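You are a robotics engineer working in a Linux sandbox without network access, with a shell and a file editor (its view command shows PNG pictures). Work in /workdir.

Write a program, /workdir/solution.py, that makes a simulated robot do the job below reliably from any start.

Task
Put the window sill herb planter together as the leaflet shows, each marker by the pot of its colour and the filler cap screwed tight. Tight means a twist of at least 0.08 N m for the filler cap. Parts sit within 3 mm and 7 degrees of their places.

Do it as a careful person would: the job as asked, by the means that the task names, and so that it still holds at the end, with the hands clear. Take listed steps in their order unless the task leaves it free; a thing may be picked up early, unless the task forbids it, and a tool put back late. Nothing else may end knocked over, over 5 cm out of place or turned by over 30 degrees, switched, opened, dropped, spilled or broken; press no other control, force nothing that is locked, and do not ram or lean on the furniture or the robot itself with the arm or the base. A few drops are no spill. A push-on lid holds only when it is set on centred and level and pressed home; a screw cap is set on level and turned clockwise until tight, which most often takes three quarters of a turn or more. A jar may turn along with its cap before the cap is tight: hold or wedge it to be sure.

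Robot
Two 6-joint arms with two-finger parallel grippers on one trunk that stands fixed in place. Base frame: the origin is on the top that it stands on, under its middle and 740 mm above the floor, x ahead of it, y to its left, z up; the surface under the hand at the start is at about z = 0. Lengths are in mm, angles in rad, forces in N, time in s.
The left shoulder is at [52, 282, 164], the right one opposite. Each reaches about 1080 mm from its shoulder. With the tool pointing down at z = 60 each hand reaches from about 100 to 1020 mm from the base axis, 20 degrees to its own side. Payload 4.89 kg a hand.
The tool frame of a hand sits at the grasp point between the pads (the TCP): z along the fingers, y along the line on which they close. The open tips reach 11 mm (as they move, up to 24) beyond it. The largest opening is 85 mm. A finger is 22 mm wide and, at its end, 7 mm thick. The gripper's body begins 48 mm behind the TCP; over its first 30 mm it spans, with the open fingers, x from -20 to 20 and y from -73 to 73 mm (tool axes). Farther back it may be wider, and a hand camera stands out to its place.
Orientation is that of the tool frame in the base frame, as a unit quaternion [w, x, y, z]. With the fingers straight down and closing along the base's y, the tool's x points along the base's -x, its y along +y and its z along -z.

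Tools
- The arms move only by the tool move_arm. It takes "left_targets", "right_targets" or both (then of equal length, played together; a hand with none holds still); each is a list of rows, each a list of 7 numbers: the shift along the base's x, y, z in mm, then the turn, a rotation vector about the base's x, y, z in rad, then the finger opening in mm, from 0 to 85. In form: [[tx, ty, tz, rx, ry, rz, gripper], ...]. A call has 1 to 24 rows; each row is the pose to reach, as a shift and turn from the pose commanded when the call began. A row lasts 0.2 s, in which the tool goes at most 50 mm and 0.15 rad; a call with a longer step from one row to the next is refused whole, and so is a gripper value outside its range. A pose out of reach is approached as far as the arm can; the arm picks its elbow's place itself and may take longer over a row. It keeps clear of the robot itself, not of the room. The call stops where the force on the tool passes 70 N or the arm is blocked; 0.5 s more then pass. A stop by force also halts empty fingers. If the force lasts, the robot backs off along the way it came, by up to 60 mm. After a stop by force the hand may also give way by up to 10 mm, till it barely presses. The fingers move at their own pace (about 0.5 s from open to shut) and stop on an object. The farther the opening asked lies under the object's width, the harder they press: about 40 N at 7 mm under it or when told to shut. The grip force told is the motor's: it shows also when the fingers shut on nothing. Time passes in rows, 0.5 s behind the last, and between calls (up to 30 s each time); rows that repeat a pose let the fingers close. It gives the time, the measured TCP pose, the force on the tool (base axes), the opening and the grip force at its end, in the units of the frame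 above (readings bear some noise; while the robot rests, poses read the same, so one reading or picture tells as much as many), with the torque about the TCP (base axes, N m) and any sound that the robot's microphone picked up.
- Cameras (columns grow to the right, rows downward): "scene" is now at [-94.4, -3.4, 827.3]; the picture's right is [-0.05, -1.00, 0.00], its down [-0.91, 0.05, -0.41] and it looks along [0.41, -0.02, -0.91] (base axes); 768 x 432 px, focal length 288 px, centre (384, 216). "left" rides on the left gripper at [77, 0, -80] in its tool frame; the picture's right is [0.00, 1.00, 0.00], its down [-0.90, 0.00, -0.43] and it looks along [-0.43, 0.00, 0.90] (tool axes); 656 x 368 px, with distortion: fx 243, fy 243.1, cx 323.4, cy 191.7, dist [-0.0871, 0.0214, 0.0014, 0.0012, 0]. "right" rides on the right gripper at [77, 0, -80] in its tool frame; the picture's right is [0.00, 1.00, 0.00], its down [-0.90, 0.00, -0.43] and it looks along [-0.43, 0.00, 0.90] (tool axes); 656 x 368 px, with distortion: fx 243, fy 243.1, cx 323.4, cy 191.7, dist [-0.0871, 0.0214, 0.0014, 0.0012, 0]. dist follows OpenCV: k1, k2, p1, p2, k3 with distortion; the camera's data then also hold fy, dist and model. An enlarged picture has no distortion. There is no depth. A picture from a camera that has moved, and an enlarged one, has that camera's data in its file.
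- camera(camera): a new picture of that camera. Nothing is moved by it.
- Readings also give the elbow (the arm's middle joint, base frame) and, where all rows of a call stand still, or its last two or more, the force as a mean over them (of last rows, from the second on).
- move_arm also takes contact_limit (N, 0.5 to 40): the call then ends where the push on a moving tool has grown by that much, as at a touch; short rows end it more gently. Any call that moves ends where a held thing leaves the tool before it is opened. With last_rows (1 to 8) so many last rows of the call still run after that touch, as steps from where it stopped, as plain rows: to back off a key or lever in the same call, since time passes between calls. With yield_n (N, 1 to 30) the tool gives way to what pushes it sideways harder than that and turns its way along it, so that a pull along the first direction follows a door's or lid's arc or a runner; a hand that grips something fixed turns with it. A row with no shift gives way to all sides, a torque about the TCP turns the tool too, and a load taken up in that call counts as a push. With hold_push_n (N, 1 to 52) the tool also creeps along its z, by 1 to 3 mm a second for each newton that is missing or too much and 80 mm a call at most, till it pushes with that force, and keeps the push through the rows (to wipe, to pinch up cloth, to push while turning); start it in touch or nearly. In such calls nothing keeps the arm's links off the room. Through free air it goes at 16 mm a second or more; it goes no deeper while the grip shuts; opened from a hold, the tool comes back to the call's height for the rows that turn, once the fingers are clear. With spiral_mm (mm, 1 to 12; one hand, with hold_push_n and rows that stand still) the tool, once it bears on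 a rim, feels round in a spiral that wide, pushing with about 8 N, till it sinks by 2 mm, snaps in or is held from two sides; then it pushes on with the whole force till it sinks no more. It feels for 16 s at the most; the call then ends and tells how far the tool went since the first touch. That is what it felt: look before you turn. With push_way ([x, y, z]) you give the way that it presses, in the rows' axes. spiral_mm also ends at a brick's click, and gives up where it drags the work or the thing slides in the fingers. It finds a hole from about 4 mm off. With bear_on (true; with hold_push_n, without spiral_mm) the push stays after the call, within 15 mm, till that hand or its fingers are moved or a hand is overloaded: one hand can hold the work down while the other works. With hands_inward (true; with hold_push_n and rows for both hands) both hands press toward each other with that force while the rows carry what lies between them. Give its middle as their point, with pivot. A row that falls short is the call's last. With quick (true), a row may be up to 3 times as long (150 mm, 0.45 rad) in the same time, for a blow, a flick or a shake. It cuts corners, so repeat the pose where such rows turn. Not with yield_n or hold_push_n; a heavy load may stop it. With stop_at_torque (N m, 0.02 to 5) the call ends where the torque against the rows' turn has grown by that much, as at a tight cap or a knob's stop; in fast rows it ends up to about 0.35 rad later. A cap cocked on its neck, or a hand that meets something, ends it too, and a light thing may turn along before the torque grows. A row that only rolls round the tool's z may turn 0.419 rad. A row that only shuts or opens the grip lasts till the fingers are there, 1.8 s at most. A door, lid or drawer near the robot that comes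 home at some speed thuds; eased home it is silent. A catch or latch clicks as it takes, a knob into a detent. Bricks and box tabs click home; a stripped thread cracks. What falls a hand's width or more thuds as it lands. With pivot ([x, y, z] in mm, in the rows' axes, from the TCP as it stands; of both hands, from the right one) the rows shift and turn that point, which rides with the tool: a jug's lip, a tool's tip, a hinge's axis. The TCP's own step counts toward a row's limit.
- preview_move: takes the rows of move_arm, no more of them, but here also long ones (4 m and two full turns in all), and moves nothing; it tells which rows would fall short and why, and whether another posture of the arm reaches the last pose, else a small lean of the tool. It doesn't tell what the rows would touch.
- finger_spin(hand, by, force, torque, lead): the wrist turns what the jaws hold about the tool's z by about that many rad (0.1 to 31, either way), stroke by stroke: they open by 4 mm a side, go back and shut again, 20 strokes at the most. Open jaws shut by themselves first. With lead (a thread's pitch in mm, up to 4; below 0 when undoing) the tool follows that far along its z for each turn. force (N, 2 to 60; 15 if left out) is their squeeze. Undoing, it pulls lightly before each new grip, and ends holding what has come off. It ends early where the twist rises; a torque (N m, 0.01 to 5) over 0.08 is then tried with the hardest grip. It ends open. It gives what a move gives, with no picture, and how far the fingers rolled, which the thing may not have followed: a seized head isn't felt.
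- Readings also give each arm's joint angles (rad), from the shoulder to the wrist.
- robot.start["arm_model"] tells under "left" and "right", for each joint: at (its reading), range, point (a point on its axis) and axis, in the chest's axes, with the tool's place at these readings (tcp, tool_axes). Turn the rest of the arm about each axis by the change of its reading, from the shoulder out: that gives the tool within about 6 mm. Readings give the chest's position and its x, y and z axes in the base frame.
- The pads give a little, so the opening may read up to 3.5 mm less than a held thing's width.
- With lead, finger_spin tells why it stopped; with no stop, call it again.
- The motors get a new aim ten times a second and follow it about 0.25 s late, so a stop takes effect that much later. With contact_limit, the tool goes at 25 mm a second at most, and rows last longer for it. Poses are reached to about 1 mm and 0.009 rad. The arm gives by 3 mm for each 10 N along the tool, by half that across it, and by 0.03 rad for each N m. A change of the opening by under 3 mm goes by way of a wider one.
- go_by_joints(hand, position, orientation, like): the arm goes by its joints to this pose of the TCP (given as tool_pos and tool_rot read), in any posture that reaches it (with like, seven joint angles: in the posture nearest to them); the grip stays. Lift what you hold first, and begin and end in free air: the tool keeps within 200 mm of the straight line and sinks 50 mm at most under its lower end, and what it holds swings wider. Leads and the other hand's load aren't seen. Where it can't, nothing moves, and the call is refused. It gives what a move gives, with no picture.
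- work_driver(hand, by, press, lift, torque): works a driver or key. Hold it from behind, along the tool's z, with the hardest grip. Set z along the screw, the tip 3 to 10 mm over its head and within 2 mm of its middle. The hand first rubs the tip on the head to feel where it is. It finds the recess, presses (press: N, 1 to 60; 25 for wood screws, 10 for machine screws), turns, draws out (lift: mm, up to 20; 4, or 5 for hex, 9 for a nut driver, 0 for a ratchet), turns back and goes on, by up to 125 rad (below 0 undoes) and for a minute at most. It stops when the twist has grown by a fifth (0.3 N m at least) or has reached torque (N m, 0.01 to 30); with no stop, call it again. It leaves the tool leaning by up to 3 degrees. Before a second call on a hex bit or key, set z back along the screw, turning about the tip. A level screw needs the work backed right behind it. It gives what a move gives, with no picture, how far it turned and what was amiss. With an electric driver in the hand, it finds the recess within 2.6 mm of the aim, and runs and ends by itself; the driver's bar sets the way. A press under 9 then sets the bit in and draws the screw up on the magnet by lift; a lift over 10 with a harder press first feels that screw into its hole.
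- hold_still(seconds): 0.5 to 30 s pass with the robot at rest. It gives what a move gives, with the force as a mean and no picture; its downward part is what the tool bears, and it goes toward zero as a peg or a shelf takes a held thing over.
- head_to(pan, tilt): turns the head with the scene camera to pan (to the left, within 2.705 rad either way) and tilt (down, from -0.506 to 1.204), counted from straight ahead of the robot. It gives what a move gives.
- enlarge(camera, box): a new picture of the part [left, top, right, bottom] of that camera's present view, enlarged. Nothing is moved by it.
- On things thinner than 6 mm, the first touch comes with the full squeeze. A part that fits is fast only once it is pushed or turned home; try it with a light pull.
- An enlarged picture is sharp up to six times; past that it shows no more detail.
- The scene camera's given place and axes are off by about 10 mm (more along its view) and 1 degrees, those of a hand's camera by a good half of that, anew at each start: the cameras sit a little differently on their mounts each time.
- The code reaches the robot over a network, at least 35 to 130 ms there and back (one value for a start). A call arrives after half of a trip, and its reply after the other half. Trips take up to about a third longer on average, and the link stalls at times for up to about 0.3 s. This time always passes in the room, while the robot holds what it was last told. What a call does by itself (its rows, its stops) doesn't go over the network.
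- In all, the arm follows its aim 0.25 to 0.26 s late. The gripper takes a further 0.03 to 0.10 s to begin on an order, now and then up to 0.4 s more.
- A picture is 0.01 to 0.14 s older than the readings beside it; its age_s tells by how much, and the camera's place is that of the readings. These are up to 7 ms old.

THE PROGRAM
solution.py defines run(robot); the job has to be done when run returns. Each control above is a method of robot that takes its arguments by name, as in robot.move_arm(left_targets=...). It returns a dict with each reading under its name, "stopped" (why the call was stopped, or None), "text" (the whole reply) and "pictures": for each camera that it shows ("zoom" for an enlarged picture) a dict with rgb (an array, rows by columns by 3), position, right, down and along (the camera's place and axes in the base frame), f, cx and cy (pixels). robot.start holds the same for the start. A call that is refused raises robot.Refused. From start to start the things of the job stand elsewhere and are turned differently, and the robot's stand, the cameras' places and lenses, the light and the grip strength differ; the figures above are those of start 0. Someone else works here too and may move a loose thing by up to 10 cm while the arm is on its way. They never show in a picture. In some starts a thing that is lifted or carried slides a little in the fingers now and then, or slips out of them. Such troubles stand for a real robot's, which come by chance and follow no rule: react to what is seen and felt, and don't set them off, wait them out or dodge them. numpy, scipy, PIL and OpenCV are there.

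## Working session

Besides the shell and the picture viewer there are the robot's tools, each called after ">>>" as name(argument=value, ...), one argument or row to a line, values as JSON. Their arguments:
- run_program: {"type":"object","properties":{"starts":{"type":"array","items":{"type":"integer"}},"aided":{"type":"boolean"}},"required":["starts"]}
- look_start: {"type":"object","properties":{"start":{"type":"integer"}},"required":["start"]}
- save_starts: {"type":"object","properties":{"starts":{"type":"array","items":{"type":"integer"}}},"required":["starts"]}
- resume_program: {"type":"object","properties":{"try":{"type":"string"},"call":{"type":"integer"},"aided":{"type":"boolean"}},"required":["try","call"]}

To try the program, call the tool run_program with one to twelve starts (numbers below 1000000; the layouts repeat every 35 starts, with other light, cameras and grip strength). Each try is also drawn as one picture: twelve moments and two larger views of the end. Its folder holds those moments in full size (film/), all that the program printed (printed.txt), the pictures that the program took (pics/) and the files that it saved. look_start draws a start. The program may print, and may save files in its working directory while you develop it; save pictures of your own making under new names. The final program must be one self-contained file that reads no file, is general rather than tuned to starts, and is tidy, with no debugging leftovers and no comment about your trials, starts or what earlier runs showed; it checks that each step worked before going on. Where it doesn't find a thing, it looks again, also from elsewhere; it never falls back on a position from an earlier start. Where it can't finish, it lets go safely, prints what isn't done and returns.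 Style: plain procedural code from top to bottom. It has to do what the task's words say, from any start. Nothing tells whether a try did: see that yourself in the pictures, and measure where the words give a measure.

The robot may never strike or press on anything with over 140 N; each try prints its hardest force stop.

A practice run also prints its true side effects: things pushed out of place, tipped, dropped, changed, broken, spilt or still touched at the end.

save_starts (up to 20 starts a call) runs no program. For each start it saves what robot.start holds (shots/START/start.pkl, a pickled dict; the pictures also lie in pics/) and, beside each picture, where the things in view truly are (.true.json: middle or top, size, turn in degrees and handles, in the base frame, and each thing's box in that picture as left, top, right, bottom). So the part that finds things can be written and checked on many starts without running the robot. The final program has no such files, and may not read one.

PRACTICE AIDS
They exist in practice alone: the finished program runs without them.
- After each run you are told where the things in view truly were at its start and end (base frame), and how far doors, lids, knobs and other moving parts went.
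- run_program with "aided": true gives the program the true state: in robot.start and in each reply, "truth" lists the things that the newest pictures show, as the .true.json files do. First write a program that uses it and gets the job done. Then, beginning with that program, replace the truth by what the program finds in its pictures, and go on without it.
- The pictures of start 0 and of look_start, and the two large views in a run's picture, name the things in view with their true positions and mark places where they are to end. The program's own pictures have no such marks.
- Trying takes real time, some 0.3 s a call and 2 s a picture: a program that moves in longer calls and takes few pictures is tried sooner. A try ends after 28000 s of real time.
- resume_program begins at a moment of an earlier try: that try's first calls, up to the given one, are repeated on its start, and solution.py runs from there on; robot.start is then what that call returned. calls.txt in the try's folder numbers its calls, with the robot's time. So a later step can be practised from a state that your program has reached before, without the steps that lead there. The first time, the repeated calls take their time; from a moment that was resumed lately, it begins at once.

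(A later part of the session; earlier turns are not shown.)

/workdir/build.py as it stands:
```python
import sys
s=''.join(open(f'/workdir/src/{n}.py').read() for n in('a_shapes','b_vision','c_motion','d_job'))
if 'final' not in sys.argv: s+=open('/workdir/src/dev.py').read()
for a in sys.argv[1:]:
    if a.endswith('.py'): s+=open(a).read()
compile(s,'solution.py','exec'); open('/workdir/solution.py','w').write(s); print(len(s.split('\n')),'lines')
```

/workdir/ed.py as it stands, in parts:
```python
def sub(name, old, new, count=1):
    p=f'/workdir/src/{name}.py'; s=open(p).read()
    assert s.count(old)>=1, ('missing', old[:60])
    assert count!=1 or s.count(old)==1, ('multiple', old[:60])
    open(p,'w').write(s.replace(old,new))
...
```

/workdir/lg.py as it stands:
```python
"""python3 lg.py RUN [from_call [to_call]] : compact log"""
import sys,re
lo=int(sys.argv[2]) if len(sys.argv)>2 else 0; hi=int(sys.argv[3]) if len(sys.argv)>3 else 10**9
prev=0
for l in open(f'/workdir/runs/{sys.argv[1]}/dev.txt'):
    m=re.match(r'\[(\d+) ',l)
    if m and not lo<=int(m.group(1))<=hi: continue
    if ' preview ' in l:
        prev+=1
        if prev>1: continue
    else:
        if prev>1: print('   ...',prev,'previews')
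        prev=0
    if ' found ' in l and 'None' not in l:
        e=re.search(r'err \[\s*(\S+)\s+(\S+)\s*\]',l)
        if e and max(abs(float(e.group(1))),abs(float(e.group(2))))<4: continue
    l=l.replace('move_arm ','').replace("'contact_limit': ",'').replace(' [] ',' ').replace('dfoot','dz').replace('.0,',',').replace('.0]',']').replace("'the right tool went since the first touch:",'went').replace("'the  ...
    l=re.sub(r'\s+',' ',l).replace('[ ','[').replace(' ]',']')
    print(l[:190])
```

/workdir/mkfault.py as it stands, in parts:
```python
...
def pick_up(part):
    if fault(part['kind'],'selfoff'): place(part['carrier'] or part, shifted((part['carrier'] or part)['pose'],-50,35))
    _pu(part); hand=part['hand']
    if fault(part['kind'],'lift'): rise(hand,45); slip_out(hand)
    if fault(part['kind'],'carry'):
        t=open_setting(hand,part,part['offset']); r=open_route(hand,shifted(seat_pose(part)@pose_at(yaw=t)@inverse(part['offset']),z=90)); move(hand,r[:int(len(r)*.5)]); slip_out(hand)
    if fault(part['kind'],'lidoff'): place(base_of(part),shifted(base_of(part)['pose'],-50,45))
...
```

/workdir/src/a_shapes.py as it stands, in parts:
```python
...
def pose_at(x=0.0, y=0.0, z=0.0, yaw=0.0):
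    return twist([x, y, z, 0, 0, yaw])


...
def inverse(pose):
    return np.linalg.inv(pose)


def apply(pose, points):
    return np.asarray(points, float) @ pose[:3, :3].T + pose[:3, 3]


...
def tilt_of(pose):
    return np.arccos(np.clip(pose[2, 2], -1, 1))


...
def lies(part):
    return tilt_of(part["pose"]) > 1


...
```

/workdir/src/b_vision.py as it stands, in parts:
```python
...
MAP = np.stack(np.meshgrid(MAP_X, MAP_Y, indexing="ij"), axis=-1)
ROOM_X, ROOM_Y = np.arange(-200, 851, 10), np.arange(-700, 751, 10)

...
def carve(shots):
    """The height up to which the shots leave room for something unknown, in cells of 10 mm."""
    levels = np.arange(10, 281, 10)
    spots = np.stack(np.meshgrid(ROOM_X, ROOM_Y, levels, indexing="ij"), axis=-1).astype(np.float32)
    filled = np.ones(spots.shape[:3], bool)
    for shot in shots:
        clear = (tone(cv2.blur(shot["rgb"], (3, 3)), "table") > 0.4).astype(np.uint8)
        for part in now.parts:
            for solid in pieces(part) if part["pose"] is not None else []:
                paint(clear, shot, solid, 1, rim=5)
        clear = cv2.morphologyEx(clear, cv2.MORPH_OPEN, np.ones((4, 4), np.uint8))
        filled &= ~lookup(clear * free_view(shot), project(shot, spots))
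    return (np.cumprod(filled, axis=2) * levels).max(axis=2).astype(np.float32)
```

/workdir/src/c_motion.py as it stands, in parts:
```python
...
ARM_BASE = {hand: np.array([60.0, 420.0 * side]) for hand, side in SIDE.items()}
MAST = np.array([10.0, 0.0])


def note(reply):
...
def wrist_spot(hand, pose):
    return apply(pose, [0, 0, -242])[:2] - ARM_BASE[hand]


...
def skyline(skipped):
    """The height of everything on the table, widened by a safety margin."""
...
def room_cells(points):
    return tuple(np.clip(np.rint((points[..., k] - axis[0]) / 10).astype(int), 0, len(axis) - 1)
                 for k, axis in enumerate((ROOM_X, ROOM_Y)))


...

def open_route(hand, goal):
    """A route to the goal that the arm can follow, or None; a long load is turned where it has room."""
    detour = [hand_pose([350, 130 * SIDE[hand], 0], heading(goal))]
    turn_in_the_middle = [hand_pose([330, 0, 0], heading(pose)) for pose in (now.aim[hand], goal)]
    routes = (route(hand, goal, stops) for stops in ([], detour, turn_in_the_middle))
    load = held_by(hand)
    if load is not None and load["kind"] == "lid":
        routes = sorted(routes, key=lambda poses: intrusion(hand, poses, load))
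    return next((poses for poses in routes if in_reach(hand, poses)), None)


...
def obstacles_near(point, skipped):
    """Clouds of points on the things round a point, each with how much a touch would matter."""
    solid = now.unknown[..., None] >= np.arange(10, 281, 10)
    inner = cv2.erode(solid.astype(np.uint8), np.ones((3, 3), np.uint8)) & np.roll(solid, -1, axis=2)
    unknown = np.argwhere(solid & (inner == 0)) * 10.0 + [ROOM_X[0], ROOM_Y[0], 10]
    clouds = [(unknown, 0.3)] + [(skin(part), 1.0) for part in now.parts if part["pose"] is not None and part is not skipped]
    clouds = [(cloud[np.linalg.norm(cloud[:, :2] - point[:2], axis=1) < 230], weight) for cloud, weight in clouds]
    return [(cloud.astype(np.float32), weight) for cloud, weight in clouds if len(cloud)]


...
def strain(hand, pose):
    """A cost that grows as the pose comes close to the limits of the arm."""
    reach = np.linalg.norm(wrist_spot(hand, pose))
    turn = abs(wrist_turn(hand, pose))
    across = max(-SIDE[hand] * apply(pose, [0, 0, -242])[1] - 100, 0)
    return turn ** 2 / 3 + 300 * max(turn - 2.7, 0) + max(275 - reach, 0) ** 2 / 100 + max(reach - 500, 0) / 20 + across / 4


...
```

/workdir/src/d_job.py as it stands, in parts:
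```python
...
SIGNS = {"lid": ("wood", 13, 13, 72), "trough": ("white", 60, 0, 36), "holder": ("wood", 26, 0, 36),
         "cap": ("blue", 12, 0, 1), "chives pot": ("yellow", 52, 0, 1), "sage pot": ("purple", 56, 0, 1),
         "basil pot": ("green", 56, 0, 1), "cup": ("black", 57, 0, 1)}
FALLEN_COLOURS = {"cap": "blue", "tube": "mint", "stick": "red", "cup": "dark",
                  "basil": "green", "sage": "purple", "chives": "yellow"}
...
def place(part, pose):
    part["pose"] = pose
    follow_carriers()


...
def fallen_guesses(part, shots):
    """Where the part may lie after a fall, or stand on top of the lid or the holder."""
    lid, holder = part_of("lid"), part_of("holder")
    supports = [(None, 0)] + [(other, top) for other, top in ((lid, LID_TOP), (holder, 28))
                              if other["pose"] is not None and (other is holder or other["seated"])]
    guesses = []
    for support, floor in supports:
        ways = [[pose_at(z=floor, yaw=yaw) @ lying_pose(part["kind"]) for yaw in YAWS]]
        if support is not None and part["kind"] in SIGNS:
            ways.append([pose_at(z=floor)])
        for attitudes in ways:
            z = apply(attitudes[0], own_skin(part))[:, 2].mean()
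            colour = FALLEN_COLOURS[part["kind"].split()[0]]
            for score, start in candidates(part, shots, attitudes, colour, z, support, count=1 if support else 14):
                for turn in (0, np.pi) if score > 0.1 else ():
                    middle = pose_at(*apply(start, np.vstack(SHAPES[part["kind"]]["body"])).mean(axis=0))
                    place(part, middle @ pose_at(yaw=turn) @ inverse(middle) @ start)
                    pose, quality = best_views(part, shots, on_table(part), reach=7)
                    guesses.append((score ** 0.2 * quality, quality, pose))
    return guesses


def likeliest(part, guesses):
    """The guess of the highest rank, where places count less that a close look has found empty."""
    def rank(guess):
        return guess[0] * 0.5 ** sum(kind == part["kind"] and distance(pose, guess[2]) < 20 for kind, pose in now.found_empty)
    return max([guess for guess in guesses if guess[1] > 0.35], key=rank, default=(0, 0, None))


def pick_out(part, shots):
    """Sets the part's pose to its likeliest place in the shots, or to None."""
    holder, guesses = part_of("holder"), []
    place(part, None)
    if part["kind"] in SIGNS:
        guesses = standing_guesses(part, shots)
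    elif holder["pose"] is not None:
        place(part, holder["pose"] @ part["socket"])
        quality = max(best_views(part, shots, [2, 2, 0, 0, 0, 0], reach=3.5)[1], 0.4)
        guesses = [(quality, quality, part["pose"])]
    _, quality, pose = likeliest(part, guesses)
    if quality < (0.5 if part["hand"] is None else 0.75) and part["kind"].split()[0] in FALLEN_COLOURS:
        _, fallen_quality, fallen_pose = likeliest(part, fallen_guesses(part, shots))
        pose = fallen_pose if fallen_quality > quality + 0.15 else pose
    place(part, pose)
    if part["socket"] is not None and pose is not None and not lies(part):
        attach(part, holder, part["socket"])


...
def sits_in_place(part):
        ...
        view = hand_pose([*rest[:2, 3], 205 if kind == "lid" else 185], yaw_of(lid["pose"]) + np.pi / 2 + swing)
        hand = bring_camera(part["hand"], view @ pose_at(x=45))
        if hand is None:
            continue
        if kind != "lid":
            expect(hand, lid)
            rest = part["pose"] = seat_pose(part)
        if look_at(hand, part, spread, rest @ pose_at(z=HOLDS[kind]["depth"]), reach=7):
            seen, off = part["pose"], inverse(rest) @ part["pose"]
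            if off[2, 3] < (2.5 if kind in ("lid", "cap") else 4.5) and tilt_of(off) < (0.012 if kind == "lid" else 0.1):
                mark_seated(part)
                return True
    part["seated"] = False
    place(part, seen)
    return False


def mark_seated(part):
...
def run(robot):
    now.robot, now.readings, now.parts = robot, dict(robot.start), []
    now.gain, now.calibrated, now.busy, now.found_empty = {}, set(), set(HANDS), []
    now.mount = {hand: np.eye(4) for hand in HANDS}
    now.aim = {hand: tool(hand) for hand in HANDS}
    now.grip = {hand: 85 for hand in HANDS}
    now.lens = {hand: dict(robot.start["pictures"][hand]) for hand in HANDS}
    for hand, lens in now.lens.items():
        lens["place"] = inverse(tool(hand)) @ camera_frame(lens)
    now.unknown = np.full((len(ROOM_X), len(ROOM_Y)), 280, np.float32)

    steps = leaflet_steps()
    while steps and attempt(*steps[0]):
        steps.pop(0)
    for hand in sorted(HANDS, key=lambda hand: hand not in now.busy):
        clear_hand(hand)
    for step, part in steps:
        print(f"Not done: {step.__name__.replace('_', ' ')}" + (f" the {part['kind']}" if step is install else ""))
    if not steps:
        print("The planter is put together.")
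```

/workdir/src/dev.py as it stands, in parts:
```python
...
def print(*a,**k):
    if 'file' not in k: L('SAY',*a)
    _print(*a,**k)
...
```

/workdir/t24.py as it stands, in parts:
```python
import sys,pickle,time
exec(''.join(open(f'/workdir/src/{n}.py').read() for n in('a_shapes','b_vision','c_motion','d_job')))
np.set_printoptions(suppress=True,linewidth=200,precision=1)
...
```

```bash
cd /workdir && cat ed.py && cp -r src src_022 && python3 - <<'E'
from ed import *
sub('c_motion','''def open_route(hand, goal):
    """A route to the goal that the arm can follow, or None; a long load is turned where it has room."""
''','''def leans_out(pose):
    """Tells whether the wrist leans away from the robot into room that was not seen to be free."""
    wrist = apply(pose, WRIST)
    return wrist[0] > max(pose[0, 3] + 30, 450) and skyline(None)[room_cells(wrist)] >= ROOM_Z[-1]


def open_route(hand, goal):
    """A route to the goal that the arm can follow, or None; a long load is turned where it has room."""
    if leans_out(goal):
        return None
''')
sub('c_motion','''MAST = np.array([10.0, 0.0])
''','''MAST = np.array([10.0, 0.0])
WRIST = (0, 0, -242)
''')
sub('c_motion','return apply(pose, [0, 0, -242])[:2]','return apply(pose, WRIST)[:2]')
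sub('c_motion','apply(pose, [0, 0, -242])[1] - 100','apply(pose, WRIST)[1] - 100')
sub('c_motion','now.unknown[..., None] >= np.arange(10, 281, 10)','now.unknown[..., None] >= ROOM_Z')
sub('b_vision','ROOM_X, ROOM_Y = np.arange(-200, 851, 10), np.arange(-700, 751, 10)','ROOM_X, ROOM_Y, ROOM_Z = np.arange(-200, 851, 10), np.arange(-700, 751, 10), np.arange(10, 281, 10)')
sub('b_vision','''    levels = np.arange(10, 281, 10)
    spots = np.stack(np.meshgrid(ROOM_X, ROOM_Y, levels, indexing="ij")''','''    spots = np.stack(np.meshgrid(ROOM_X, ROOM_Y, ROOM_Z, indexing="ij")''')
sub('b_vision','np.cumprod(filled, axis=2) * levels','np.cumprod(filled, axis=2) * ROOM_Z')
sub('d_job','np.full((len(ROOM_X), len(ROOM_Y)), 280, np.float32)','np.full((len(ROOM_X), len(ROOM_Y)), ROOM_Z[-1], np.float32)')
sub('d_job','''        if support is not None and part["kind"] in SIGNS:
            ways.append([pose_at(z=floor)])''','''        if part["kind"] == "tube" or support is not None and part["kind"] in SIGNS:
            ways.append([pose_at(z=floor)])''')
sub('d_job','''    if quality < (0.5 if part["hand"] is None else 0.75) and part["kind"].split()[0] in FALLEN_COLOURS:
        _, fallen_quality, fallen_pose = likeliest(part, fallen_guesses(part, shots))
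        pose = fallen_pose if fallen_quality > quality + 0.15 else pose
    place(part, pose)
    if part["socket"] is not None and pose is not None and not lies(part):
''','''    if quality < (0.5 if part["hand"] is None else 0.75) and part["kind"].split()[0] in FALLEN_COLOURS:
        _, fallen_quality, fallen_pose = likeliest(part, fallen_guesses(part, shots))
        if fallen_quality > quality + 0.15:
            return place(part, fallen_pose)
    place(part, pose)
    if part["socket"] is not None and pose is not None:
''')
E
cat t25.py | head -50; grep -n "SAY\|found tube" runs/022_start6/dev.txt | cut -c1-160 | head -20
```

```text
def sub(name, old, new, count=1):
    p=f'/workdir/src/{name}.py'; s=open(p).read()
    assert s.count(old)>=1, ('missing', old[:60])
    assert count!=1 or s.count(old)==1, ('multiple', old[:60])
    open(p,'w').write(s.replace(old,new))
def fn(name, func, new):
    import re
    p=f'/workdir/src/{name}.py'; s=open(p).read()
    m=re.search(r'^def '+func+r'\(.*?(?=^\S|\Z)', s[:], re.S|re.M) 
    start=s.index('def '+func+'('); rest=s[start:]; lines=rest.split('\n'); k=1
    while k<len(lines) and (lines[k]=='' or lines[k][0]==' '): k+=1
    while lines[k-1]=='': k-=1
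    end=start+len('\n'.join(lines[:k]))
    open(p,'w').write(s[:start]+new.strip('\n')+s[end:])
from t24 import *
NAME = {'trough':'planter trough','lid':'planter lid','holder':'parts holder','cap':'filler cap','tube':'gauge tube','stick':'float stick','cup':'wick cup'}
for run in sys.argv[1:]:
    shots,truth=load(run); print('==',run)
    loose=[p for p in now.parts if p['carrier'] is None and p['kind']!='trough']
    for p in loose: place(p,None)
    for p in loose:
        t0=time.time(); pick_out(p,shots)
        ts=[t for t in truth if t['name']==NAME.get(p['kind'],p['kind'])]
        if p['pose'] is None: print(p['kind'],None,[(t['centre'],t['tilt']) for t in ts]); continue
        pts=skin(p); c=(pts.min(0)+pts.max(0))/2
        t=min(ts,key=lambda t:np.linalg.norm(t['centre']-c)) if ts else dict(centre=c,tilt='?')
        print(f"{p['kind']:14} err {c-t['centre']} tilt {np.degrees(tilt_of(p['pose'])):.0f}/{t['tilt']} q {best_views(p,shots,np.zeros(6),reach=1)[1]:.2f} {time.time()-t0:.0f}s")
21:[39 80s] SAY INJECT lid lidoff
24:[42 83s] SAY lid: the trough is no longer where it was seen
62:[112 246s] SAY INJECT tube carry
64:[115 251s] SAY tube: the tube left the fingers
74:[139 287s]  found tube err [  4.8 -40.7] dfoot -20.0 tilt 0.0/0 true [454.0, -227.0, 69.0]
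83:[142 307s] SAY tube: the tube is no longer where it was seen
93:[166 344s]  found tube err [  3.7 -42. ] dfoot -20.0 tilt 0.0/0 true [454.0, -227.0, 69.0]
102:[169 365s] SAY tube: the tube is no longer where it was seen
112:[193 403s]  found tube err [ 22.1 -28.5] dfoot -0.0 tilt 86.6/0 true [454.0, -227.0, 69.0]
121:[196 428s] SAY tube: the tube is no longer where it was seen
131:[220 467s]  found tube err [  4.6 -40.5] dfoot -20.0 tilt 0.0/0 true [454.0, -227.0, 69.0]
140:[223 488s] SAY tube: the tube is no longer where it was seen
150:[247 525s]  found tube err [  3.7 -41.9] dfoot -20.0 tilt 0.0/0 true [454.0, -227.0, 69.0]
159:[250 548s] SAY tube: the tube is no longer where it was seen
160:[252 552s] SAY Not done: install the tube
161:[252 552s] SAY Not done: install the stick
162:[252 552s] SAY Not done: install the cup
163:[252 552s] SAY Not done: install the cup
164:[252 552s] SAY Not done: install the cup
165:[252 552s] SAY Not done: install the basil pot
```

```bash
cd /workdir && python3 - <<'E'
from ed import *
sub('d_job','''        if part["kind"] == "tube" or support is not None and part["kind"] in SIGNS:''','''        if support is not None and part["kind"] in SIGNS:''')
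E
sed -i 's/r\[:int(len(r)\*.5)\]/r[:int(len(r)*.62)]/' mkfault.py
python3 mkfault.py "{0:{'chives marker':'carry','basil pot':'carry'},3:{'tube':'carry','cup':'seat'},5:{'stick':'carry','sage pot':'carry'},8:{'basil marker':'selfoff','sage marker':'lift','tube':'aside','lid':'lift'}}" && python3 build.py x4.py
```

```text
1566 lines
```

>>> run_program(
  starts=[0,3,5,8],
  aided=true,
)

```text
start 0: the program ran to its end; ended at 818 s after 646 calls; force stops 0; side effects: none; picture: runs/023_start0/film.png
truly, at the start (base frame, mm): planter trough middle [387.0, -38.0, 33.0], turned -89.0 degrees; planter lid middle [219.0, 8.0, 13.0], turned 86.0 degrees; wick cup middle [161.0, 225.0, 30.0], turned -105.0 degrees; basil pot middle [525.0, 325.0, 51.0], turned 157.0 degrees; basil marker middle [412.0, -309.0, 30.0], turned -92.0 degrees; wick cup middle [339.0, 291.0, 30.0], turned -142.0 degrees; sage pot middle [414.0, 193.0, 51.0], turned -56.0 degrees; sage marker middle [411.0, -364.0, 30.0], turned -92.0 degrees; wick cup middle [62.0, 230.0, 30.0], turned 79.0 degrees; chives pot middle [335.0, 189.0, 54.0], turned -5.0 degrees; chives marker middle [414.0, -254.0, 30.0], turned -92.0 degrees; gauge tube middle [473.0, -276.0, 49.0], turned -92.0 degrees; float stick middle [471.0, -346.0, 56.0], turned -92.0 degrees; filler cap middle [202.0, -221.0, 8.0], turned -102.0 degrees; leaflet middle [585.0, 21.0, 133.0], turned -88.0 degrees; parts holder middle [442.0, -310.0, 14.0], turned -92.0 degrees
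truly, at the end (base frame, mm): planter trough middle [387.0, -39.0, 33.0], turned -89.0 degrees; planter lid middle [387.0, -38.0, 72.0], turned -89.0 degrees; wick cup middle [397.0, -8.0, 57.0], turned 147.0 degrees; basil pot middle [458.0, 116.0, 23.0], turned -137.0 degrees; basil marker middle [412.0, -309.0, 30.0], turned -92.0 degrees; wick cup middle [398.0, -85.0, 57.0], turned -176.0 degrees; sage pot middle [397.0, -8.0, 87.0], turned -62.0 degrees; sage marker middle [411.0, -364.0, 30.0], turned -92.0 degrees; wick cup middle [394.0, 67.0, 57.0], turned -119.0 degrees; chives pot middle [398.0, -85.0, 90.0], turned -24.0 degrees; chives marker middle [398.0, -211.0, 25.0], turned -91.0 degrees; gauge tube middle [415.0, -150.0, 60.0], turned -107.0 degrees; float stick middle [415.0, -150.0, 72.0], turned -83.0 degrees; filler cap middle [371.0, -152.0, 80.0], turned -125.0 degrees; door panel middle [296.0, 497.0, 74.0], turned -90.0 degrees; panel holder middle [261.0, 497.0, 14.0], turned -90.0 degrees
basil pot: the basil pot left the fingers
sage pot: the sage pot is no longer where it was seen
chives marker: the chives marker left the fingers
chives marker: the chives marker is no longer where it was seen
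chives marker: the chives marker is no longer where it was seen
chives marker: the chives marker is no longer where it was seen
chives marker: the chives marker is no longer where it was seen
chives marker: the chives marker is no longer where it was seen
Not done: install the chives marker
Not done: install the sage marker
Not done: install the basil marker

start 3: the program ran to its end; ended at 525 s after 380 calls; force stops 0; side effects: none; picture: runs/023_start3/film.png
truly, at the start (base frame, mm): planter trough middle [391.0, 35.0, 33.0], turned -91.0 degrees; planter lid middle [207.0, 85.0, 13.0], turned 86.0 degrees; wick cup middle [95.0, 238.0, 30.0], turned -98.0 degrees; basil pot middle [517.0, 460.0, 51.0], turned 88.0 degrees; basil marker middle [400.0, -285.0, 30.0], turned -80.0 degrees; wick cup middle [194.0, 320.0, 30.0], turned -95.0 degrees; sage pot middle [405.0, 259.0, 51.0], turned 109.0 degrees; sage marker middle [410.0, -339.0, 30.0], turned -80.0 degrees; wick cup middle [391.0, 420.0, 30.0], turned -159.0 degrees; chives pot middle [395.0, 330.0, 54.0], turned -85.0 degrees; chives marker middle [390.0, -231.0, 30.0], turned -80.0 degrees; gauge tube middle [453.0, -240.0, 49.0], turned -80.0 degrees; float stick middle [465.0, -309.0, 56.0], turned -80.0 degrees; filler cap middle [135.0, -151.0, 8.0], turned -169.0 degrees; leaflet middle [588.0, 125.0, 133.0], turned -94.0 degrees; door panel middle [296.0, 547.0, 74.0], turned -90.0 degrees
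truly, at the end (base frame, mm): planter trough middle [391.0, 35.0, 33.0], turned -91.0 degrees; planter lid middle [391.0, 34.0, 72.0], turned -91.0 degrees; wick cup middle [95.0, 238.0, 30.0], turned -98.0 degrees; basil pot middle [517.0, 460.0, 51.0], turned 88.0 degrees; basil marker middle [400.0, -285.0, 30.0], turned -80.0 degrees; sage pot middle [405.0, 259.0, 51.0], turned 109.0 degrees; sage marker middle [410.0, -339.0, 30.0], turned -80.0 degrees; wick cup middle [391.0, 420.0, 30.0], turned -159.0 degrees; chives pot middle [395.0, 330.0, 54.0], turned -85.0 degrees; chives marker middle [391.0, -231.0, 30.0], turned -80.0 degrees; gauge tube middle [439.0, -173.0, 41.0], turned -48.0 degrees; float stick middle [466.0, -309.0, 56.0], turned -80.0 degrees; filler cap middle [371.0, -78.0, 80.0], turned 18.0 degrees; door panel middle [296.0, 547.0, 74.0], turned -90.0 degrees; name plate middle [221.0, 547.0, 33.0], turned -90.0 degrees; panel holder middle [261.0, 547.0, 14.0], turned -90.0 degrees
tube: the tube left the fingers
tube: the tube is no longer where it was seen
tube: the tube is no longer where it was seen
tube: the tube is no longer where it was seen
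tube: the tube is no longer where it was seen
tube: the tube is no longer where it was seen
Not done: install the tube
Not done: install the stick
Not done: install the cup
Not done: install the cup
Not done: install the cup
Not done: install the basil pot
Not done: install the sage pot
Not done: install the chives pot
Not done: install the chives marker
Not done: install the sage marker
Not done: install the basil marker

start 5: the program ran to its end; ended at 306 s after 215 calls; force stops 0; side effects: none; picture: runs/023_start5/film.png
truly, at the start (base frame, mm): planter trough middle [423.0, -14.0, 33.0], turned -88.0 degrees; planter lid middle [128.0, -96.0, 13.0], turned 96.0 degrees; wick cup middle [108.0, 235.0, 30.0], turned 126.0 degrees; basil pot middle [251.0, 324.0, 51.0], turned 14.0 degrees; basil marker middle [331.0, -350.0, 30.0], turned -68.0 degrees; wick cup middle [188.0, 132.0, 30.0], turned 104.0 degrees; sage pot middle [421.0, 246.0, 51.0], turned -35.0 degrees; sage marker middle [352.0, -401.0, 30.0], turned -68.0 degrees; wick cup middle [435.0, 423.0, 30.0], turned -104.0 degrees; chives pot middle [327.0, 338.0, 54.0], turned 110.0 degrees; chives marker middle [310.0, -300.0, 30.0], turned -68.0 degrees; gauge tube middle [374.0, -295.0, 49.0], turned -68.0 degrees; float stick middle [400.0, -360.0, 56.0], turned -68.0 degrees; filler cap middle [230.0, -252.0, 8.0], turned 73.0 degrees; leaflet middle [619.0, -61.0, 133.0], turned -87.0 degrees; door panel middle [296.0, 497.0, 74.0], turned -90.0 degrees
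truly, at the end (base frame, mm): planter trough middle [423.0, -14.0, 33.0], turned -89.0 degrees; planter lid middle [422.0, -14.0, 72.0], turned -89.0 degrees; wick cup middle [108.0, 235.0, 30.0], turned 126.0 degrees; basil pot middle [251.0, 324.0, 51.0], turned 14.0 degrees; basil marker middle [331.0, -350.0, 30.0], turned -68.0 degrees; wick cup middle [188.0, 132.0, 30.0], turned 104.0 degrees; sage pot middle [421.0, 246.0, 51.0], turned -35.0 degrees; sage marker middle [352.0, -401.0, 30.0], turned -68.0 degrees; wick cup middle [435.0, 423.0, 30.0], turned -104.0 degrees; chives pot middle [327.0, 338.0, 54.0], turned 110.0 degrees; chives marker middle [310.0, -300.0, 30.0], turned -68.0 degrees; gauge tube middle [452.0, -126.0, 60.0], turned -26.0 degrees; float stick middle [487.0, -220.0, 5.0], turned -111.0 degrees; filler cap middle [407.0, -127.0, 80.0], turned 150.0 degrees; door panel middle [296.0, 497.0, 74.0], turned -90.0 degrees; name plate middle [221.0, 497.0, 33.0], turned -90.0 degrees
stick: the stick left the fingers
stick: no hand reaches the stick
stick: no hand reaches the stick
stick: no hand reaches the stick
stick: no hand reaches the stick
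stick: no hand reaches the stick
Not done: install the stick
Not done: install the cup
Not done: install the cup
Not done: install the cup
Not done: install the basil pot
Not done: install the sage pot
Not done: install the chives pot
Not done: install the chives marker
Not done: install the sage marker
Not done: install the basil marker

start 8: the program ran to its end; ended at 740 s after 607 calls; force stops 0; side effects: none; picture: runs/023_start8/film.png
truly, at the start (base frame, mm): planter trough middle [388.0, -13.0, 33.0], turned -89.0 degrees; planter lid middle [200.0, -118.0, 13.0], turned -66.0 degrees; wick cup middle [193.0, 151.0, 30.0], turned -95.0 degrees; basil pot middle [385.0, 412.0, 51.0], turned -129.0 degrees; basil marker middle [390.0, -334.0, 30.0], turned -96.0 degrees; wick cup middle [277.0, 158.0, 30.0], turned -8.0 degrees; sage pot middle [357.0, 188.0, 51.0], turned 9.0 degrees; sage marker middle [384.0, -389.0, 30.0], turned -96.0 degrees; chives pot middle [474.0, 293.0, 54.0], turned 48.0 degrees; chives marker middle [396.0, -279.0, 30.0], turned -96.0 degrees; gauge tube middle [454.0, -306.0, 49.0], turned -96.0 degrees; float stick middle [446.0, -375.0, 56.0], turned -96.0 degrees; filler cap middle [283.0, -315.0, 8.0], turned -28.0 degrees; leaflet middle [594.0, 2.0, 133.0], turned -95.0 degrees; door panel middle [296.0, 497.0, 74.0], turned -90.0 degrees; leaflet middle [505.0, 722.0, 133.0], turned -90.0 degrees
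truly, at the end (base frame, mm): planter trough middle [389.0, -13.0, 33.0], turned -89.0 degrees; planter lid middle [388.0, -12.0, 72.0], turned -89.0 degrees; wick cup middle [399.0, -58.0, 57.0], turned -91.0 degrees; basil pot middle [396.0, 94.0, 87.0], turned -157.0 degrees; basil marker middle [353.0, 93.0, 74.0], turned -89.0 degrees; wick cup middle [398.0, 18.0, 57.0], turned -30.0 degrees; sage pot middle [398.0, 18.0, 87.0], turned 34.0 degrees; sage marker middle [354.0, 18.0, 74.0], turned -89.0 degrees; wick cup middle [396.0, 94.0, 57.0], turned 145.0 degrees; chives pot middle [398.0, -59.0, 90.0], turned 6.0 degrees; chives marker middle [354.0, -58.0, 74.0], turned -89.0 degrees; gauge tube middle [416.0, -125.0, 60.0], turned -126.0 degrees; float stick middle [415.0, -125.0, 72.0], turned -87.0 degrees; filler cap middle [371.0, -126.0, 80.0], turned -34.0 degrees; door panel middle [296.0, 497.0, 74.0], turned -90.0 degrees; name plate middle [221.0, 497.0, 33.0], turned -90.0 degrees
lid: the lid left the fingers
cap: the cap is no longer where it was seen
sage marker: the sage marker left the fingers
basil marker: the basil marker is no longer where it was seen
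The planter is put together.
```

```bash
cd /workdir && grep -n "INJECT" runs/023_start0/dev.txt; python3 lg.py 023_start0 | awk '/INJECT basil/{f=1} f{print; n++} n>14{exit}'; echo; python3 lg.py 023_start0 | awk '/INJECT chives/{f=1} f{print; n++} n>40{exit}'
```

```text
131:[226 409s] SAY INJECT basil pot carry
180:[307 547s] SAY INJECT chives marker carry
[226 409s] SAY INJECT basil pot carry 
[228 412s] l {} [453.1 178.4 265.4] w 70.8 F [0.8, -0.3, -0.4] ['heard: thud'] 
[229 414s] SAY basil pot: the basil pot left the fingers 
[229 414s] INSTALL basil pot 
[231 417s] look l lid OK [0.94] moved [-0.3 0.1 0.] err [-0.1 -1.4] dz -0.0 dyaw 0.2 tilt 0.0/0 true [387, -38, 72] # 62 
[232 417s] look l basil pot FAIL [0.24] moved [-0.3 -0.2 -6.9] err [-71.4 -49.4] dz 46.1 tilt 0.2/81 true [466, 116, 23] # 63 
[234 419s] look l lid OK [0.75] moved [0.3 0.1 0.] err [0.2 -1.3] dz -0.0 dyaw 0.2 tilt 0.0/0 true [387, -38, 72] # 64 
[235 419s] look l basil pot OK [0.76] moved [0.7 -0. -15.7] err [-63.2 -49.1] dz 33.3 tilt 0.1/81 true [459, 116, 23] # 65 
[235 419s] INSTALL sage pot 
[235 419s] plan sage pot [414.5 191.7 -0.] left (0, 0, 57) yaw -33 lean 0 
[237 424s] look l sage pot FAIL [0.1] moved [18.6 6. 0.] err [51.1 -60.3] dz 11.0 tilt 0.0/81 true [382, 258, 23] # 66 
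[237 424s] SAY sage pot: the sage pot is no longer where it was seen 
[237 424s] INSTALL sage pot 
[252 454s] plan sage pot [357.4 212.7 14.8] left (0, 0, 57) yaw 180 lean -0.8 
[255 471s] look l sage pot OK [0.96] moved [-0.2 0.3 -0.] err [1.8 -0.7] dz 11.0 tilt 80.8/81 true [382, 258, 23] # 73 

[307 547s] SAY INJECT chives marker carry 
[309 549s] r {} [397.1 -212.1 212.5] w 58.8 F [0.9, 0, 0.5] ['heard: thud'] 
[310 552s] SAY chives marker: the chives marker left the fingers 
[310 552s] INSTALL chives marker 
[312 554s] look r lid OK [0.95] moved [1. 2. -0.] err [1.1 0.7] dz -0.0 dyaw 0.2 tilt 0.0/0 true [387, -38, 72] # 87 
[313 554s] look r chives marker FAIL [0.17] moved [-0. -0. 0.9] err [-43. 127.] dz 53.9 dyaw 2.4 tilt 0.1/21 true [398, -211, 25] # 88 
[315 556s] look r lid OK [0.98] moved [-0.5 -0.9 0.] err [0.5 -0.3] dz -0.0 dyaw 0.2 tilt 0.0/0 true [387, -38, 72] # 89 
[316 556s] look r chives marker FAIL [0.16] moved [-0.2 0.4 6.] err [-43.6 126.2] dz 59.0 dyaw 1.8 tilt 0.3/21 true [398, -211, 25] # 90 
[318 559s] look r lid OK [0.9] moved [0.2 0.1 0.] err [0.8 -0.1] dz -0.0 dyaw 0.2 tilt 0.0/0 true [387, -38, 72] # 91 
[319 559s] look r chives marker FAIL [0.23] moved [-0.2 -0.3 4.3] err [-43.3 126.] dz 57.3 dyaw 1.9 tilt 0.4/21 true [398, -211, 25] # 92 
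[334 589s] found chives marker err [15.7 -43.3] dz 9.0 dyaw -0.6 tilt 0.0/21 true [398, -211, 25] 
[335 600s] plan chives marker [413.7 -254.3 10.] right (0, 0, 31) yaw 0 lean 0 
[337 604s] look r chives marker FAIL [0.19] moved [-11.3 14.6 0.] err [4.4 -28.6] dz 9.0 dyaw 13.3 tilt 0.0/21 true [398, -211, 25] # 99 
[337 604s] SAY chives marker: the chives marker is no longer where it was seen 
[337 604s] INSTALL chives marker 
[339 606s] look r lid OK [0.99] moved [1.3 0.1 -0.] err [0.9 0.4] dz -0.0 dyaw 0.2 tilt 0.0/0 true [387, -38, 72] # 100 
[340 606s] look r chives marker FAIL [0.17] moved [0. 0. 0.9] err [-43.2 126.7] dz 53.9 dyaw 1.9 tilt 0.1/21 true [398, -211, 25] # 101 
[342 609s] look r lid OK [0.98] moved [0.1 -0.6 0.] err [0.9 -0.1] dz -0.0 dyaw 0.2 tilt 0.0/0 true [387, -38, 72] # 102 
[343 609s] look r chives marker FAIL [0.18] moved [0.2 -0.2 5.3] err [-42.8 125.9] dz 58.3 dyaw 1.9 tilt 0.1/21 true [398, -211, 25] # 103 
[345 612s] look r lid OK [0.9] moved [-0.2 0.1 0.] err [0.7 -0.] dz -0.0 dyaw 0.2 tilt 0.0/0 true [387, -38, 72] # 104 
[346 612s] look r chives marker FAIL [0.21] moved [-0. -0.2 5.7] err [-43.2 126.2] dz 58.6 dyaw 2.2 tilt 0.4/21 true [398, -211, 25] # 105 
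[361 642s] found chives marker err [15.7 -43.3] dz 9.0 dyaw -0.6 tilt 0.0/21 true [398, -211, 25] 
[362 653s] plan chives marker [413.7 -254.3 10.] right (0, 0, 31) yaw 0 lean 0 
[364 656s] look r chives marker FAIL [0.2] moved [-9.3 11.1 -0.] err [6.4 -32.2] dz 9.0 dyaw 12.1 tilt 0.0/21 true [398, -211, 25] # 112 
[364 656s] SAY chives marker: the chives marker is no longer where it was seen 
[364 656s] INSTALL chives marker 
[366 659s] look r lid OK [0.99] moved [0. 1.3 0.] err [0.8 0.4] dz -0.0 dyaw 0.2 tilt 0.0/0 true [387, -38, 72] # 113 
[367 659s] look r chives marker FAIL [0.17] moved [0. 0. 1.] err [-43.3 126.7] dz 54.0 dyaw 2.2 tilt 0.1/21 true [398, -211, 25] # 114 
[369 662s] look r lid OK [0.96] moved [0.2 -0.7 0.] err [0.9 -0.3] dz -0.0 dyaw 0.2 tilt 0.0/0 true [387, -38, 72] # 115 
[370 662s] look r chives marker FAIL [0.2] moved [0.7 -0.9 4.9] err [-42.5 125.3] dz 57.9 dyaw 1.7 tilt 0.4/21 true [398, -211, 25] # 116 
[372 665s] look r lid OK [0.9] moved [-0.1 0.6 0.] err [0.9 0.3] dz -0.0 dyaw 0.2 tilt 0.0/0 true [387, -38, 72] # 117 
[373 665s] look r chives marker FAIL [0.18] moved [-0. -0.1 4.6] err [-43.1 126.6] dz 57.5 dyaw 1.8 tilt 0.3/21 true [398, -211, 25] # 118 
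[388 694s] found chives marker err [15.5 -43.] dz 9.0 dyaw -0.5 tilt 0.0/21 true [398, -211, 25] 
[389 704s] plan chives marker [413.5 -254. 10.] right (0, 0, 31) yaw 0 lean 0 
[391 708s] look r chives marker FAIL [0.14] moved [-7.7 2.2 -0.] err [7.8 -40.8] dz 9.0 dyaw -0.8 tilt 0.0/21 true [398, -211, 25] # 125 
[391 708s] SAY chives marker: the chives marker is no longer where it was seen 
[391 708s] INSTALL chives marker 
[393 710s] look r lid OK [0.99] moved [0.3 1. 0.] err [0.8 0.3] dz -0.0 dyaw 0.2 tilt 0.0/0 true [387, -38, 72] # 126 
[394 710s] look r chives marker FAIL [0.17] moved [0. 0. 0.9] err [-43.3 126.6] dz 53.9 dyaw 2.0 tilt 0.1/21 true [398, -211, 25] # 127 
[396 713s] look r lid OK [0.98] moved [0.2 -0.3 0.] err [1. -0.] dz -0.0 dyaw 0.2 tilt 0.0/0 true [387, -38, 72] # 128 
[397 713s] look r chives marker FAIL [0.18] moved [0.7 -0.8 4.6] err [-42.4 125.4] dz 57.6 dyaw 2.0 tilt 0.0/21 true [398, -211, 25] # 129 
```

```bash
cd /workdir && python3 lg.py 023_start3 | awk '/INJECT tube/{f=1} f{print; n++} n>26{exit}'; echo; python3 lg.py 023_start5 | awk '/INJECT stick/{f=1} f{print; n++} n>20{exit}'; grep "found stick" runs/023_start5/dev.txt
```

```text
[112 243s] SAY INJECT tube carry 
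[114 244s] r {} [439.9 -174.5 211.5] w 46.3 F [-0.4, 0.6, 0.7] ['heard: thud'] 
[115 247s] SAY tube: the tube left the fingers 
[115 247s] INSTALL tube 
[117 249s] look r lid OK [0.87] moved [-0.6 -0. -0.] err [0.8 1.1] dz -0.0 dyaw -0.0 tilt 0.0/0 true [391, 34, 72] # 30 
[118 249s] look r tube FAIL [0.06] moved [1.5 1.2 -0.5] err [-23.4 96.1] dz 18.3 tilt 1.4/0 true [439, -173, 41] # 31 
[120 251s] look r lid OK [0.77] moved [0.3 -0.3 -0.] err [1. 0.8] dz -0.0 dyaw 0.0 tilt 0.0/0 true [391, 34, 72] # 32 
[121 251s] look r tube FAIL [0.09] moved [0.9 3.1 0.8] err [-24. 95.2] dz 19.5 tilt 2.6/0 true [439, -173, 41] # 33 
[123 254s] look r lid OK [0.86] moved [0.3 0.2 0.] err [1.3 1.] dz -0.0 dyaw -0.1 tilt 0.0/0 true [391, 34, 72] # 34 
[124 254s] look r tube FAIL [0.08] moved [4. 0.3 1.3] err [-22.6 95.6] dz 19.9 tilt 3.3/0 true [439, -173, 41] # 35 
[139 282s] found tube err [14.2 -66.5] dz 8.0 tilt 0.0/0 true [439, -173, 41] 
[140 300s] plan tube [453.2 -239.5 8.] right (0, 0, 68) yaw 325 lean 0 
[142 303s] look r tube FAIL [0.05] moved [6.6 1.1 0.] err [20.7 -65.4] dz 8.0 tilt 0.0/0 true [439, -173, 41] # 42 
[142 303s] SAY tube: the tube is no longer where it was seen 
[142 303s] INSTALL tube 
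[144 305s] look r lid OK [0.89] moved [0.3 1.3 0.] err [1.2 1.2] dz -0.0 dyaw -0.0 tilt 0.0/0 true [391, 34, 72] # 43 
[145 305s] look r tube FAIL [0.07] moved [2.5 1.7 0.3] err [-23.3 96.2] dz 19.0 tilt 2.5/0 true [439, -173, 41] # 44 
[147 308s] look r lid OK [0.76] moved [-0.4 -0.2 0.] err [0.8 1.] dz -0.0 dyaw 0.0 tilt 0.0/0 true [391, 34, 72] # 45 
[148 308s] look r tube FAIL [0.08] moved [0.8 2.3 -0.1] err [-24.3 96.1] dz 18.7 tilt 1.8/0 true [439, -173, 41] # 46 
[150 311s] look r lid OK [0.85] moved [0.5 -0.1 -0.] err [1.2 0.9] dz -0.0 dyaw -0.1 tilt 0.0/0 true [391, 34, 72] # 47 
[151 311s] look r tube FAIL [0.08] moved [4.4 0.5 1.3] err [-22.5 95.4] dz 19.9 tilt 3.7/0 true [439, -173, 41] # 48 
[166 338s] found tube err [14.2 -66.2] dz 8.0 tilt 0.0/0 true [439, -173, 41] 
[167 354s] plan tube [453.2 -239.2 8.] right (0, 0, 68) yaw 325 lean 0 
[169 357s] look r tube FAIL [0.05] moved [6.4 -0.1 -0.] err [20.6 -66.2] dz 8.0 tilt 0.0/0 true [439, -173, 41] # 55 
[169 357s] SAY tube: the tube is no longer where it was seen 
[169 357s] INSTALL tube 
[171 359s] look r lid OK [0.89] moved [0.2 0.9 0.] err [1.2 0.9] dz -0.0 dyaw -0.0 tilt 0.0/0 true [391, 34, 72] # 56 

[123 248s] SAY INJECT stick carry 
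[125 250s] r {} [426.6 -242. 238.] w 37.5 F [0.3, 0.7, 0.2] ['heard: thud'] 
[126 252s] SAY stick: the stick left the fingers 
[126 252s] INSTALL stick 
[128 254s] look r lid OK [0.96] moved [0.3 0.4 -0.] err [0.5 1.1] dz -0.0 dyaw 0.5 tilt 0.0/0 true [422, -14, 72] # 36 
[129 254s] look r stick FAIL [0] moved [0. -0. 0.] err [-35.6 94.8] dz 28.0 tilt 0.0/88 true [487, -220, 5] # 37 
[131 256s] look r lid OK [0.81] moved [0.2 -0. 0.] err [0.7 1.1] dz -0.0 dyaw 0.5 tilt 0.0/0 true [422, -14, 72] # 38 
[132 256s] look r stick FAIL [0] moved [0. 0. 0.] err [-35.4 94.8] dz 28.0 tilt 0.0/88 true [487, -220, 5] # 39 
[134 259s] look r lid OK [0.87] moved [-0.2 0.1 0.] err [0.5 1.2] dz -0.0 dyaw 0.5 tilt 0.0/0 true [422, -14, 72] # 40 
[135 259s] look r stick FAIL [0] moved [0. -0. 0.] err [-35.5 94.9] dz 28.0 tilt 0.0/88 true [487, -220, 5] # 41 
[151 303s] SAY stick: no hand reaches the stick 
[151 303s] INSTALL stick 
[151 303s] SAY stick: no hand reaches the stick 
[151 303s] INSTALL stick 
[151 303s] SAY stick: no hand reaches the stick 
[151 303s] INSTALL stick 
[151 303s] SAY stick: no hand reaches the stick 
[151 303s] INSTALL stick 
[151 303s] SAY stick: no hand reaches the stick 
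[153 306s] SAY Not done: install the stick 
[153 306s] SAY Not done: install the cup 
[150 288s]  found stick err [ 1.7 -1.1] dfoot 4.0 tilt 88.9/88 true [487.0, -220.0, 5.0]Exception ignored on flushing sys.stdout:
BrokenPipeError: [Errno 32] Broken pipe
```

```bash
cd /workdir && python3 - <<'E'
from ed import *
sub('d_job','''            seen, off = part["pose"], inverse(rest) @ part["pose"]
            if off[2, 3] < (2.5 if kind in ("lid", "cap") else 4.5) and tilt_of(off) < (0.012 if kind == "lid" else 0.1):
                mark_seated(part)
                return True
''','''            off = inverse(rest) @ part["pose"]
            if off[2, 3] < -5:
                continue
            if off[2, 3] < (2.5 if kind in ("lid", "cap") else 4.5) and tilt_of(off) < (0.012 if kind == "lid" else 0.1):
                mark_seated(part)
                return True
            seen = part["pose"]
''')
E
cat > t28.py <<'E'
import re,glob,collections,numpy as np
D=collections.defaultdict(list)
for f in glob.glob('runs/02[0-9]_*/dev.txt')+glob.glob('runs/018*/dev.txt'):
    L=open(f).read().split('\n')
    for i,l in enumerate(L[:-1]):
        m=re.search(r'look \w (.*?) OK \[(.*?)\] moved \[(.*?)\]',l)
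        if m and ('INSTALL' in L[i+1] or 'SCREW' in L[i+1] or 'together' in ''.join(L[i+1:i+4])):
            k=m.group(1).split()[-1]; D[k].append((float(m.group(3).split()[2]),max(eval('['+m.group(2)+']'))))
for k,v in D.items():
    v=np.array(v); print(k,len(v),'dz',np.percentile(v[:,0],[0,2,50,98,100]).round(1),'q',np.percentile(v[:,1],[0,5,50]).round(2))
E
python3 t28.py; python3 build.py
```

```text
lid 39 dz [ 0.  -0.   0.1  1.4  1.9] q [0.84 0.86 0.97]
cap 45 dz [-8.4 -1.3 -0.1  0.3  0.3] q [0.68 0.96 0.99]
tube 20 dz [-0.3 -0.3  0.6  1.2  1.3] q [0.75 0.78 0.82]
stick 18 dz [-2.3 -2.2 -1.4  0.5  0.5] q [0.87 0.9  0.96]
cup 53 dz [-2.4 -2.4 -1.8 -1.  -0.9] q [0.61 0.69 0.91]
pot 51 dz [-15.7  -2.1  -1.3  -0.1  -0.1] q [0.76 0.8  0.87]
marker 48 dz [-0.7 -0.6  0.2  0.8  1. ] q [0.82 0.84 0.94]
1541 lines
```

```bash
cd /workdir && grep -n "look . cap OK.*moved \[[^]]* -8\.4\]" -B3 -A3 runs/02*/dev.txt runs/018*/dev.txt | cut -c1-200 | head -12
```

```text
runs/023_start3/dev.txt-37-[76 125s]     move_arm r {'contact_limit': 4} [368.4 -78.2 106.4] w 30.2 F [-1.0, -0.4, 0.8] [] TOUCH
runs/023_start3/dev.txt-38-[77 126s]     move_arm r {'contact_limit': 7} [368.4 -78.7 106.4] w 30.2 F [-0.3, 0.2, 1.4] [] TOUCH
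runs/023_start3/dev.txt-39-[81 132s]   look r lid OK [0.91] moved [-0.1 -0.   0. ] err [0.6 0.9] dfoot -0.0 dyaw -0.1 tilt 0.0/0 true [391.0, 34.0, 72.0] # 22
runs/023_start3/dev.txt:40:[82 132s]   look r cap OK [0.68] moved [-0.  -0.3 -8.4] err [6.4 1. ] dfoot 0.5 tilt 0.3/32 true [365.0, -79.0, 87.0] # 23
runs/023_start3/dev.txt-41-[82 132s] SCREW
runs/023_start3/dev.txt-42-[85 138s]   look l lid OK [0.84] moved [-0.7 -1.2  0. ] err [-0.2 -0.3] dfoot -0.0 dyaw -0.1 tilt 0.0/0 true [391.0, 34.0, 72.0] # 24
runs/023_start3/dev.txt-43-[89 140s]     move_arm l {'contact_limit': 3} [372.  169.9  95.9] w 0.3 F [-0.6, 0.1, 0.8] [] TOUCH
```

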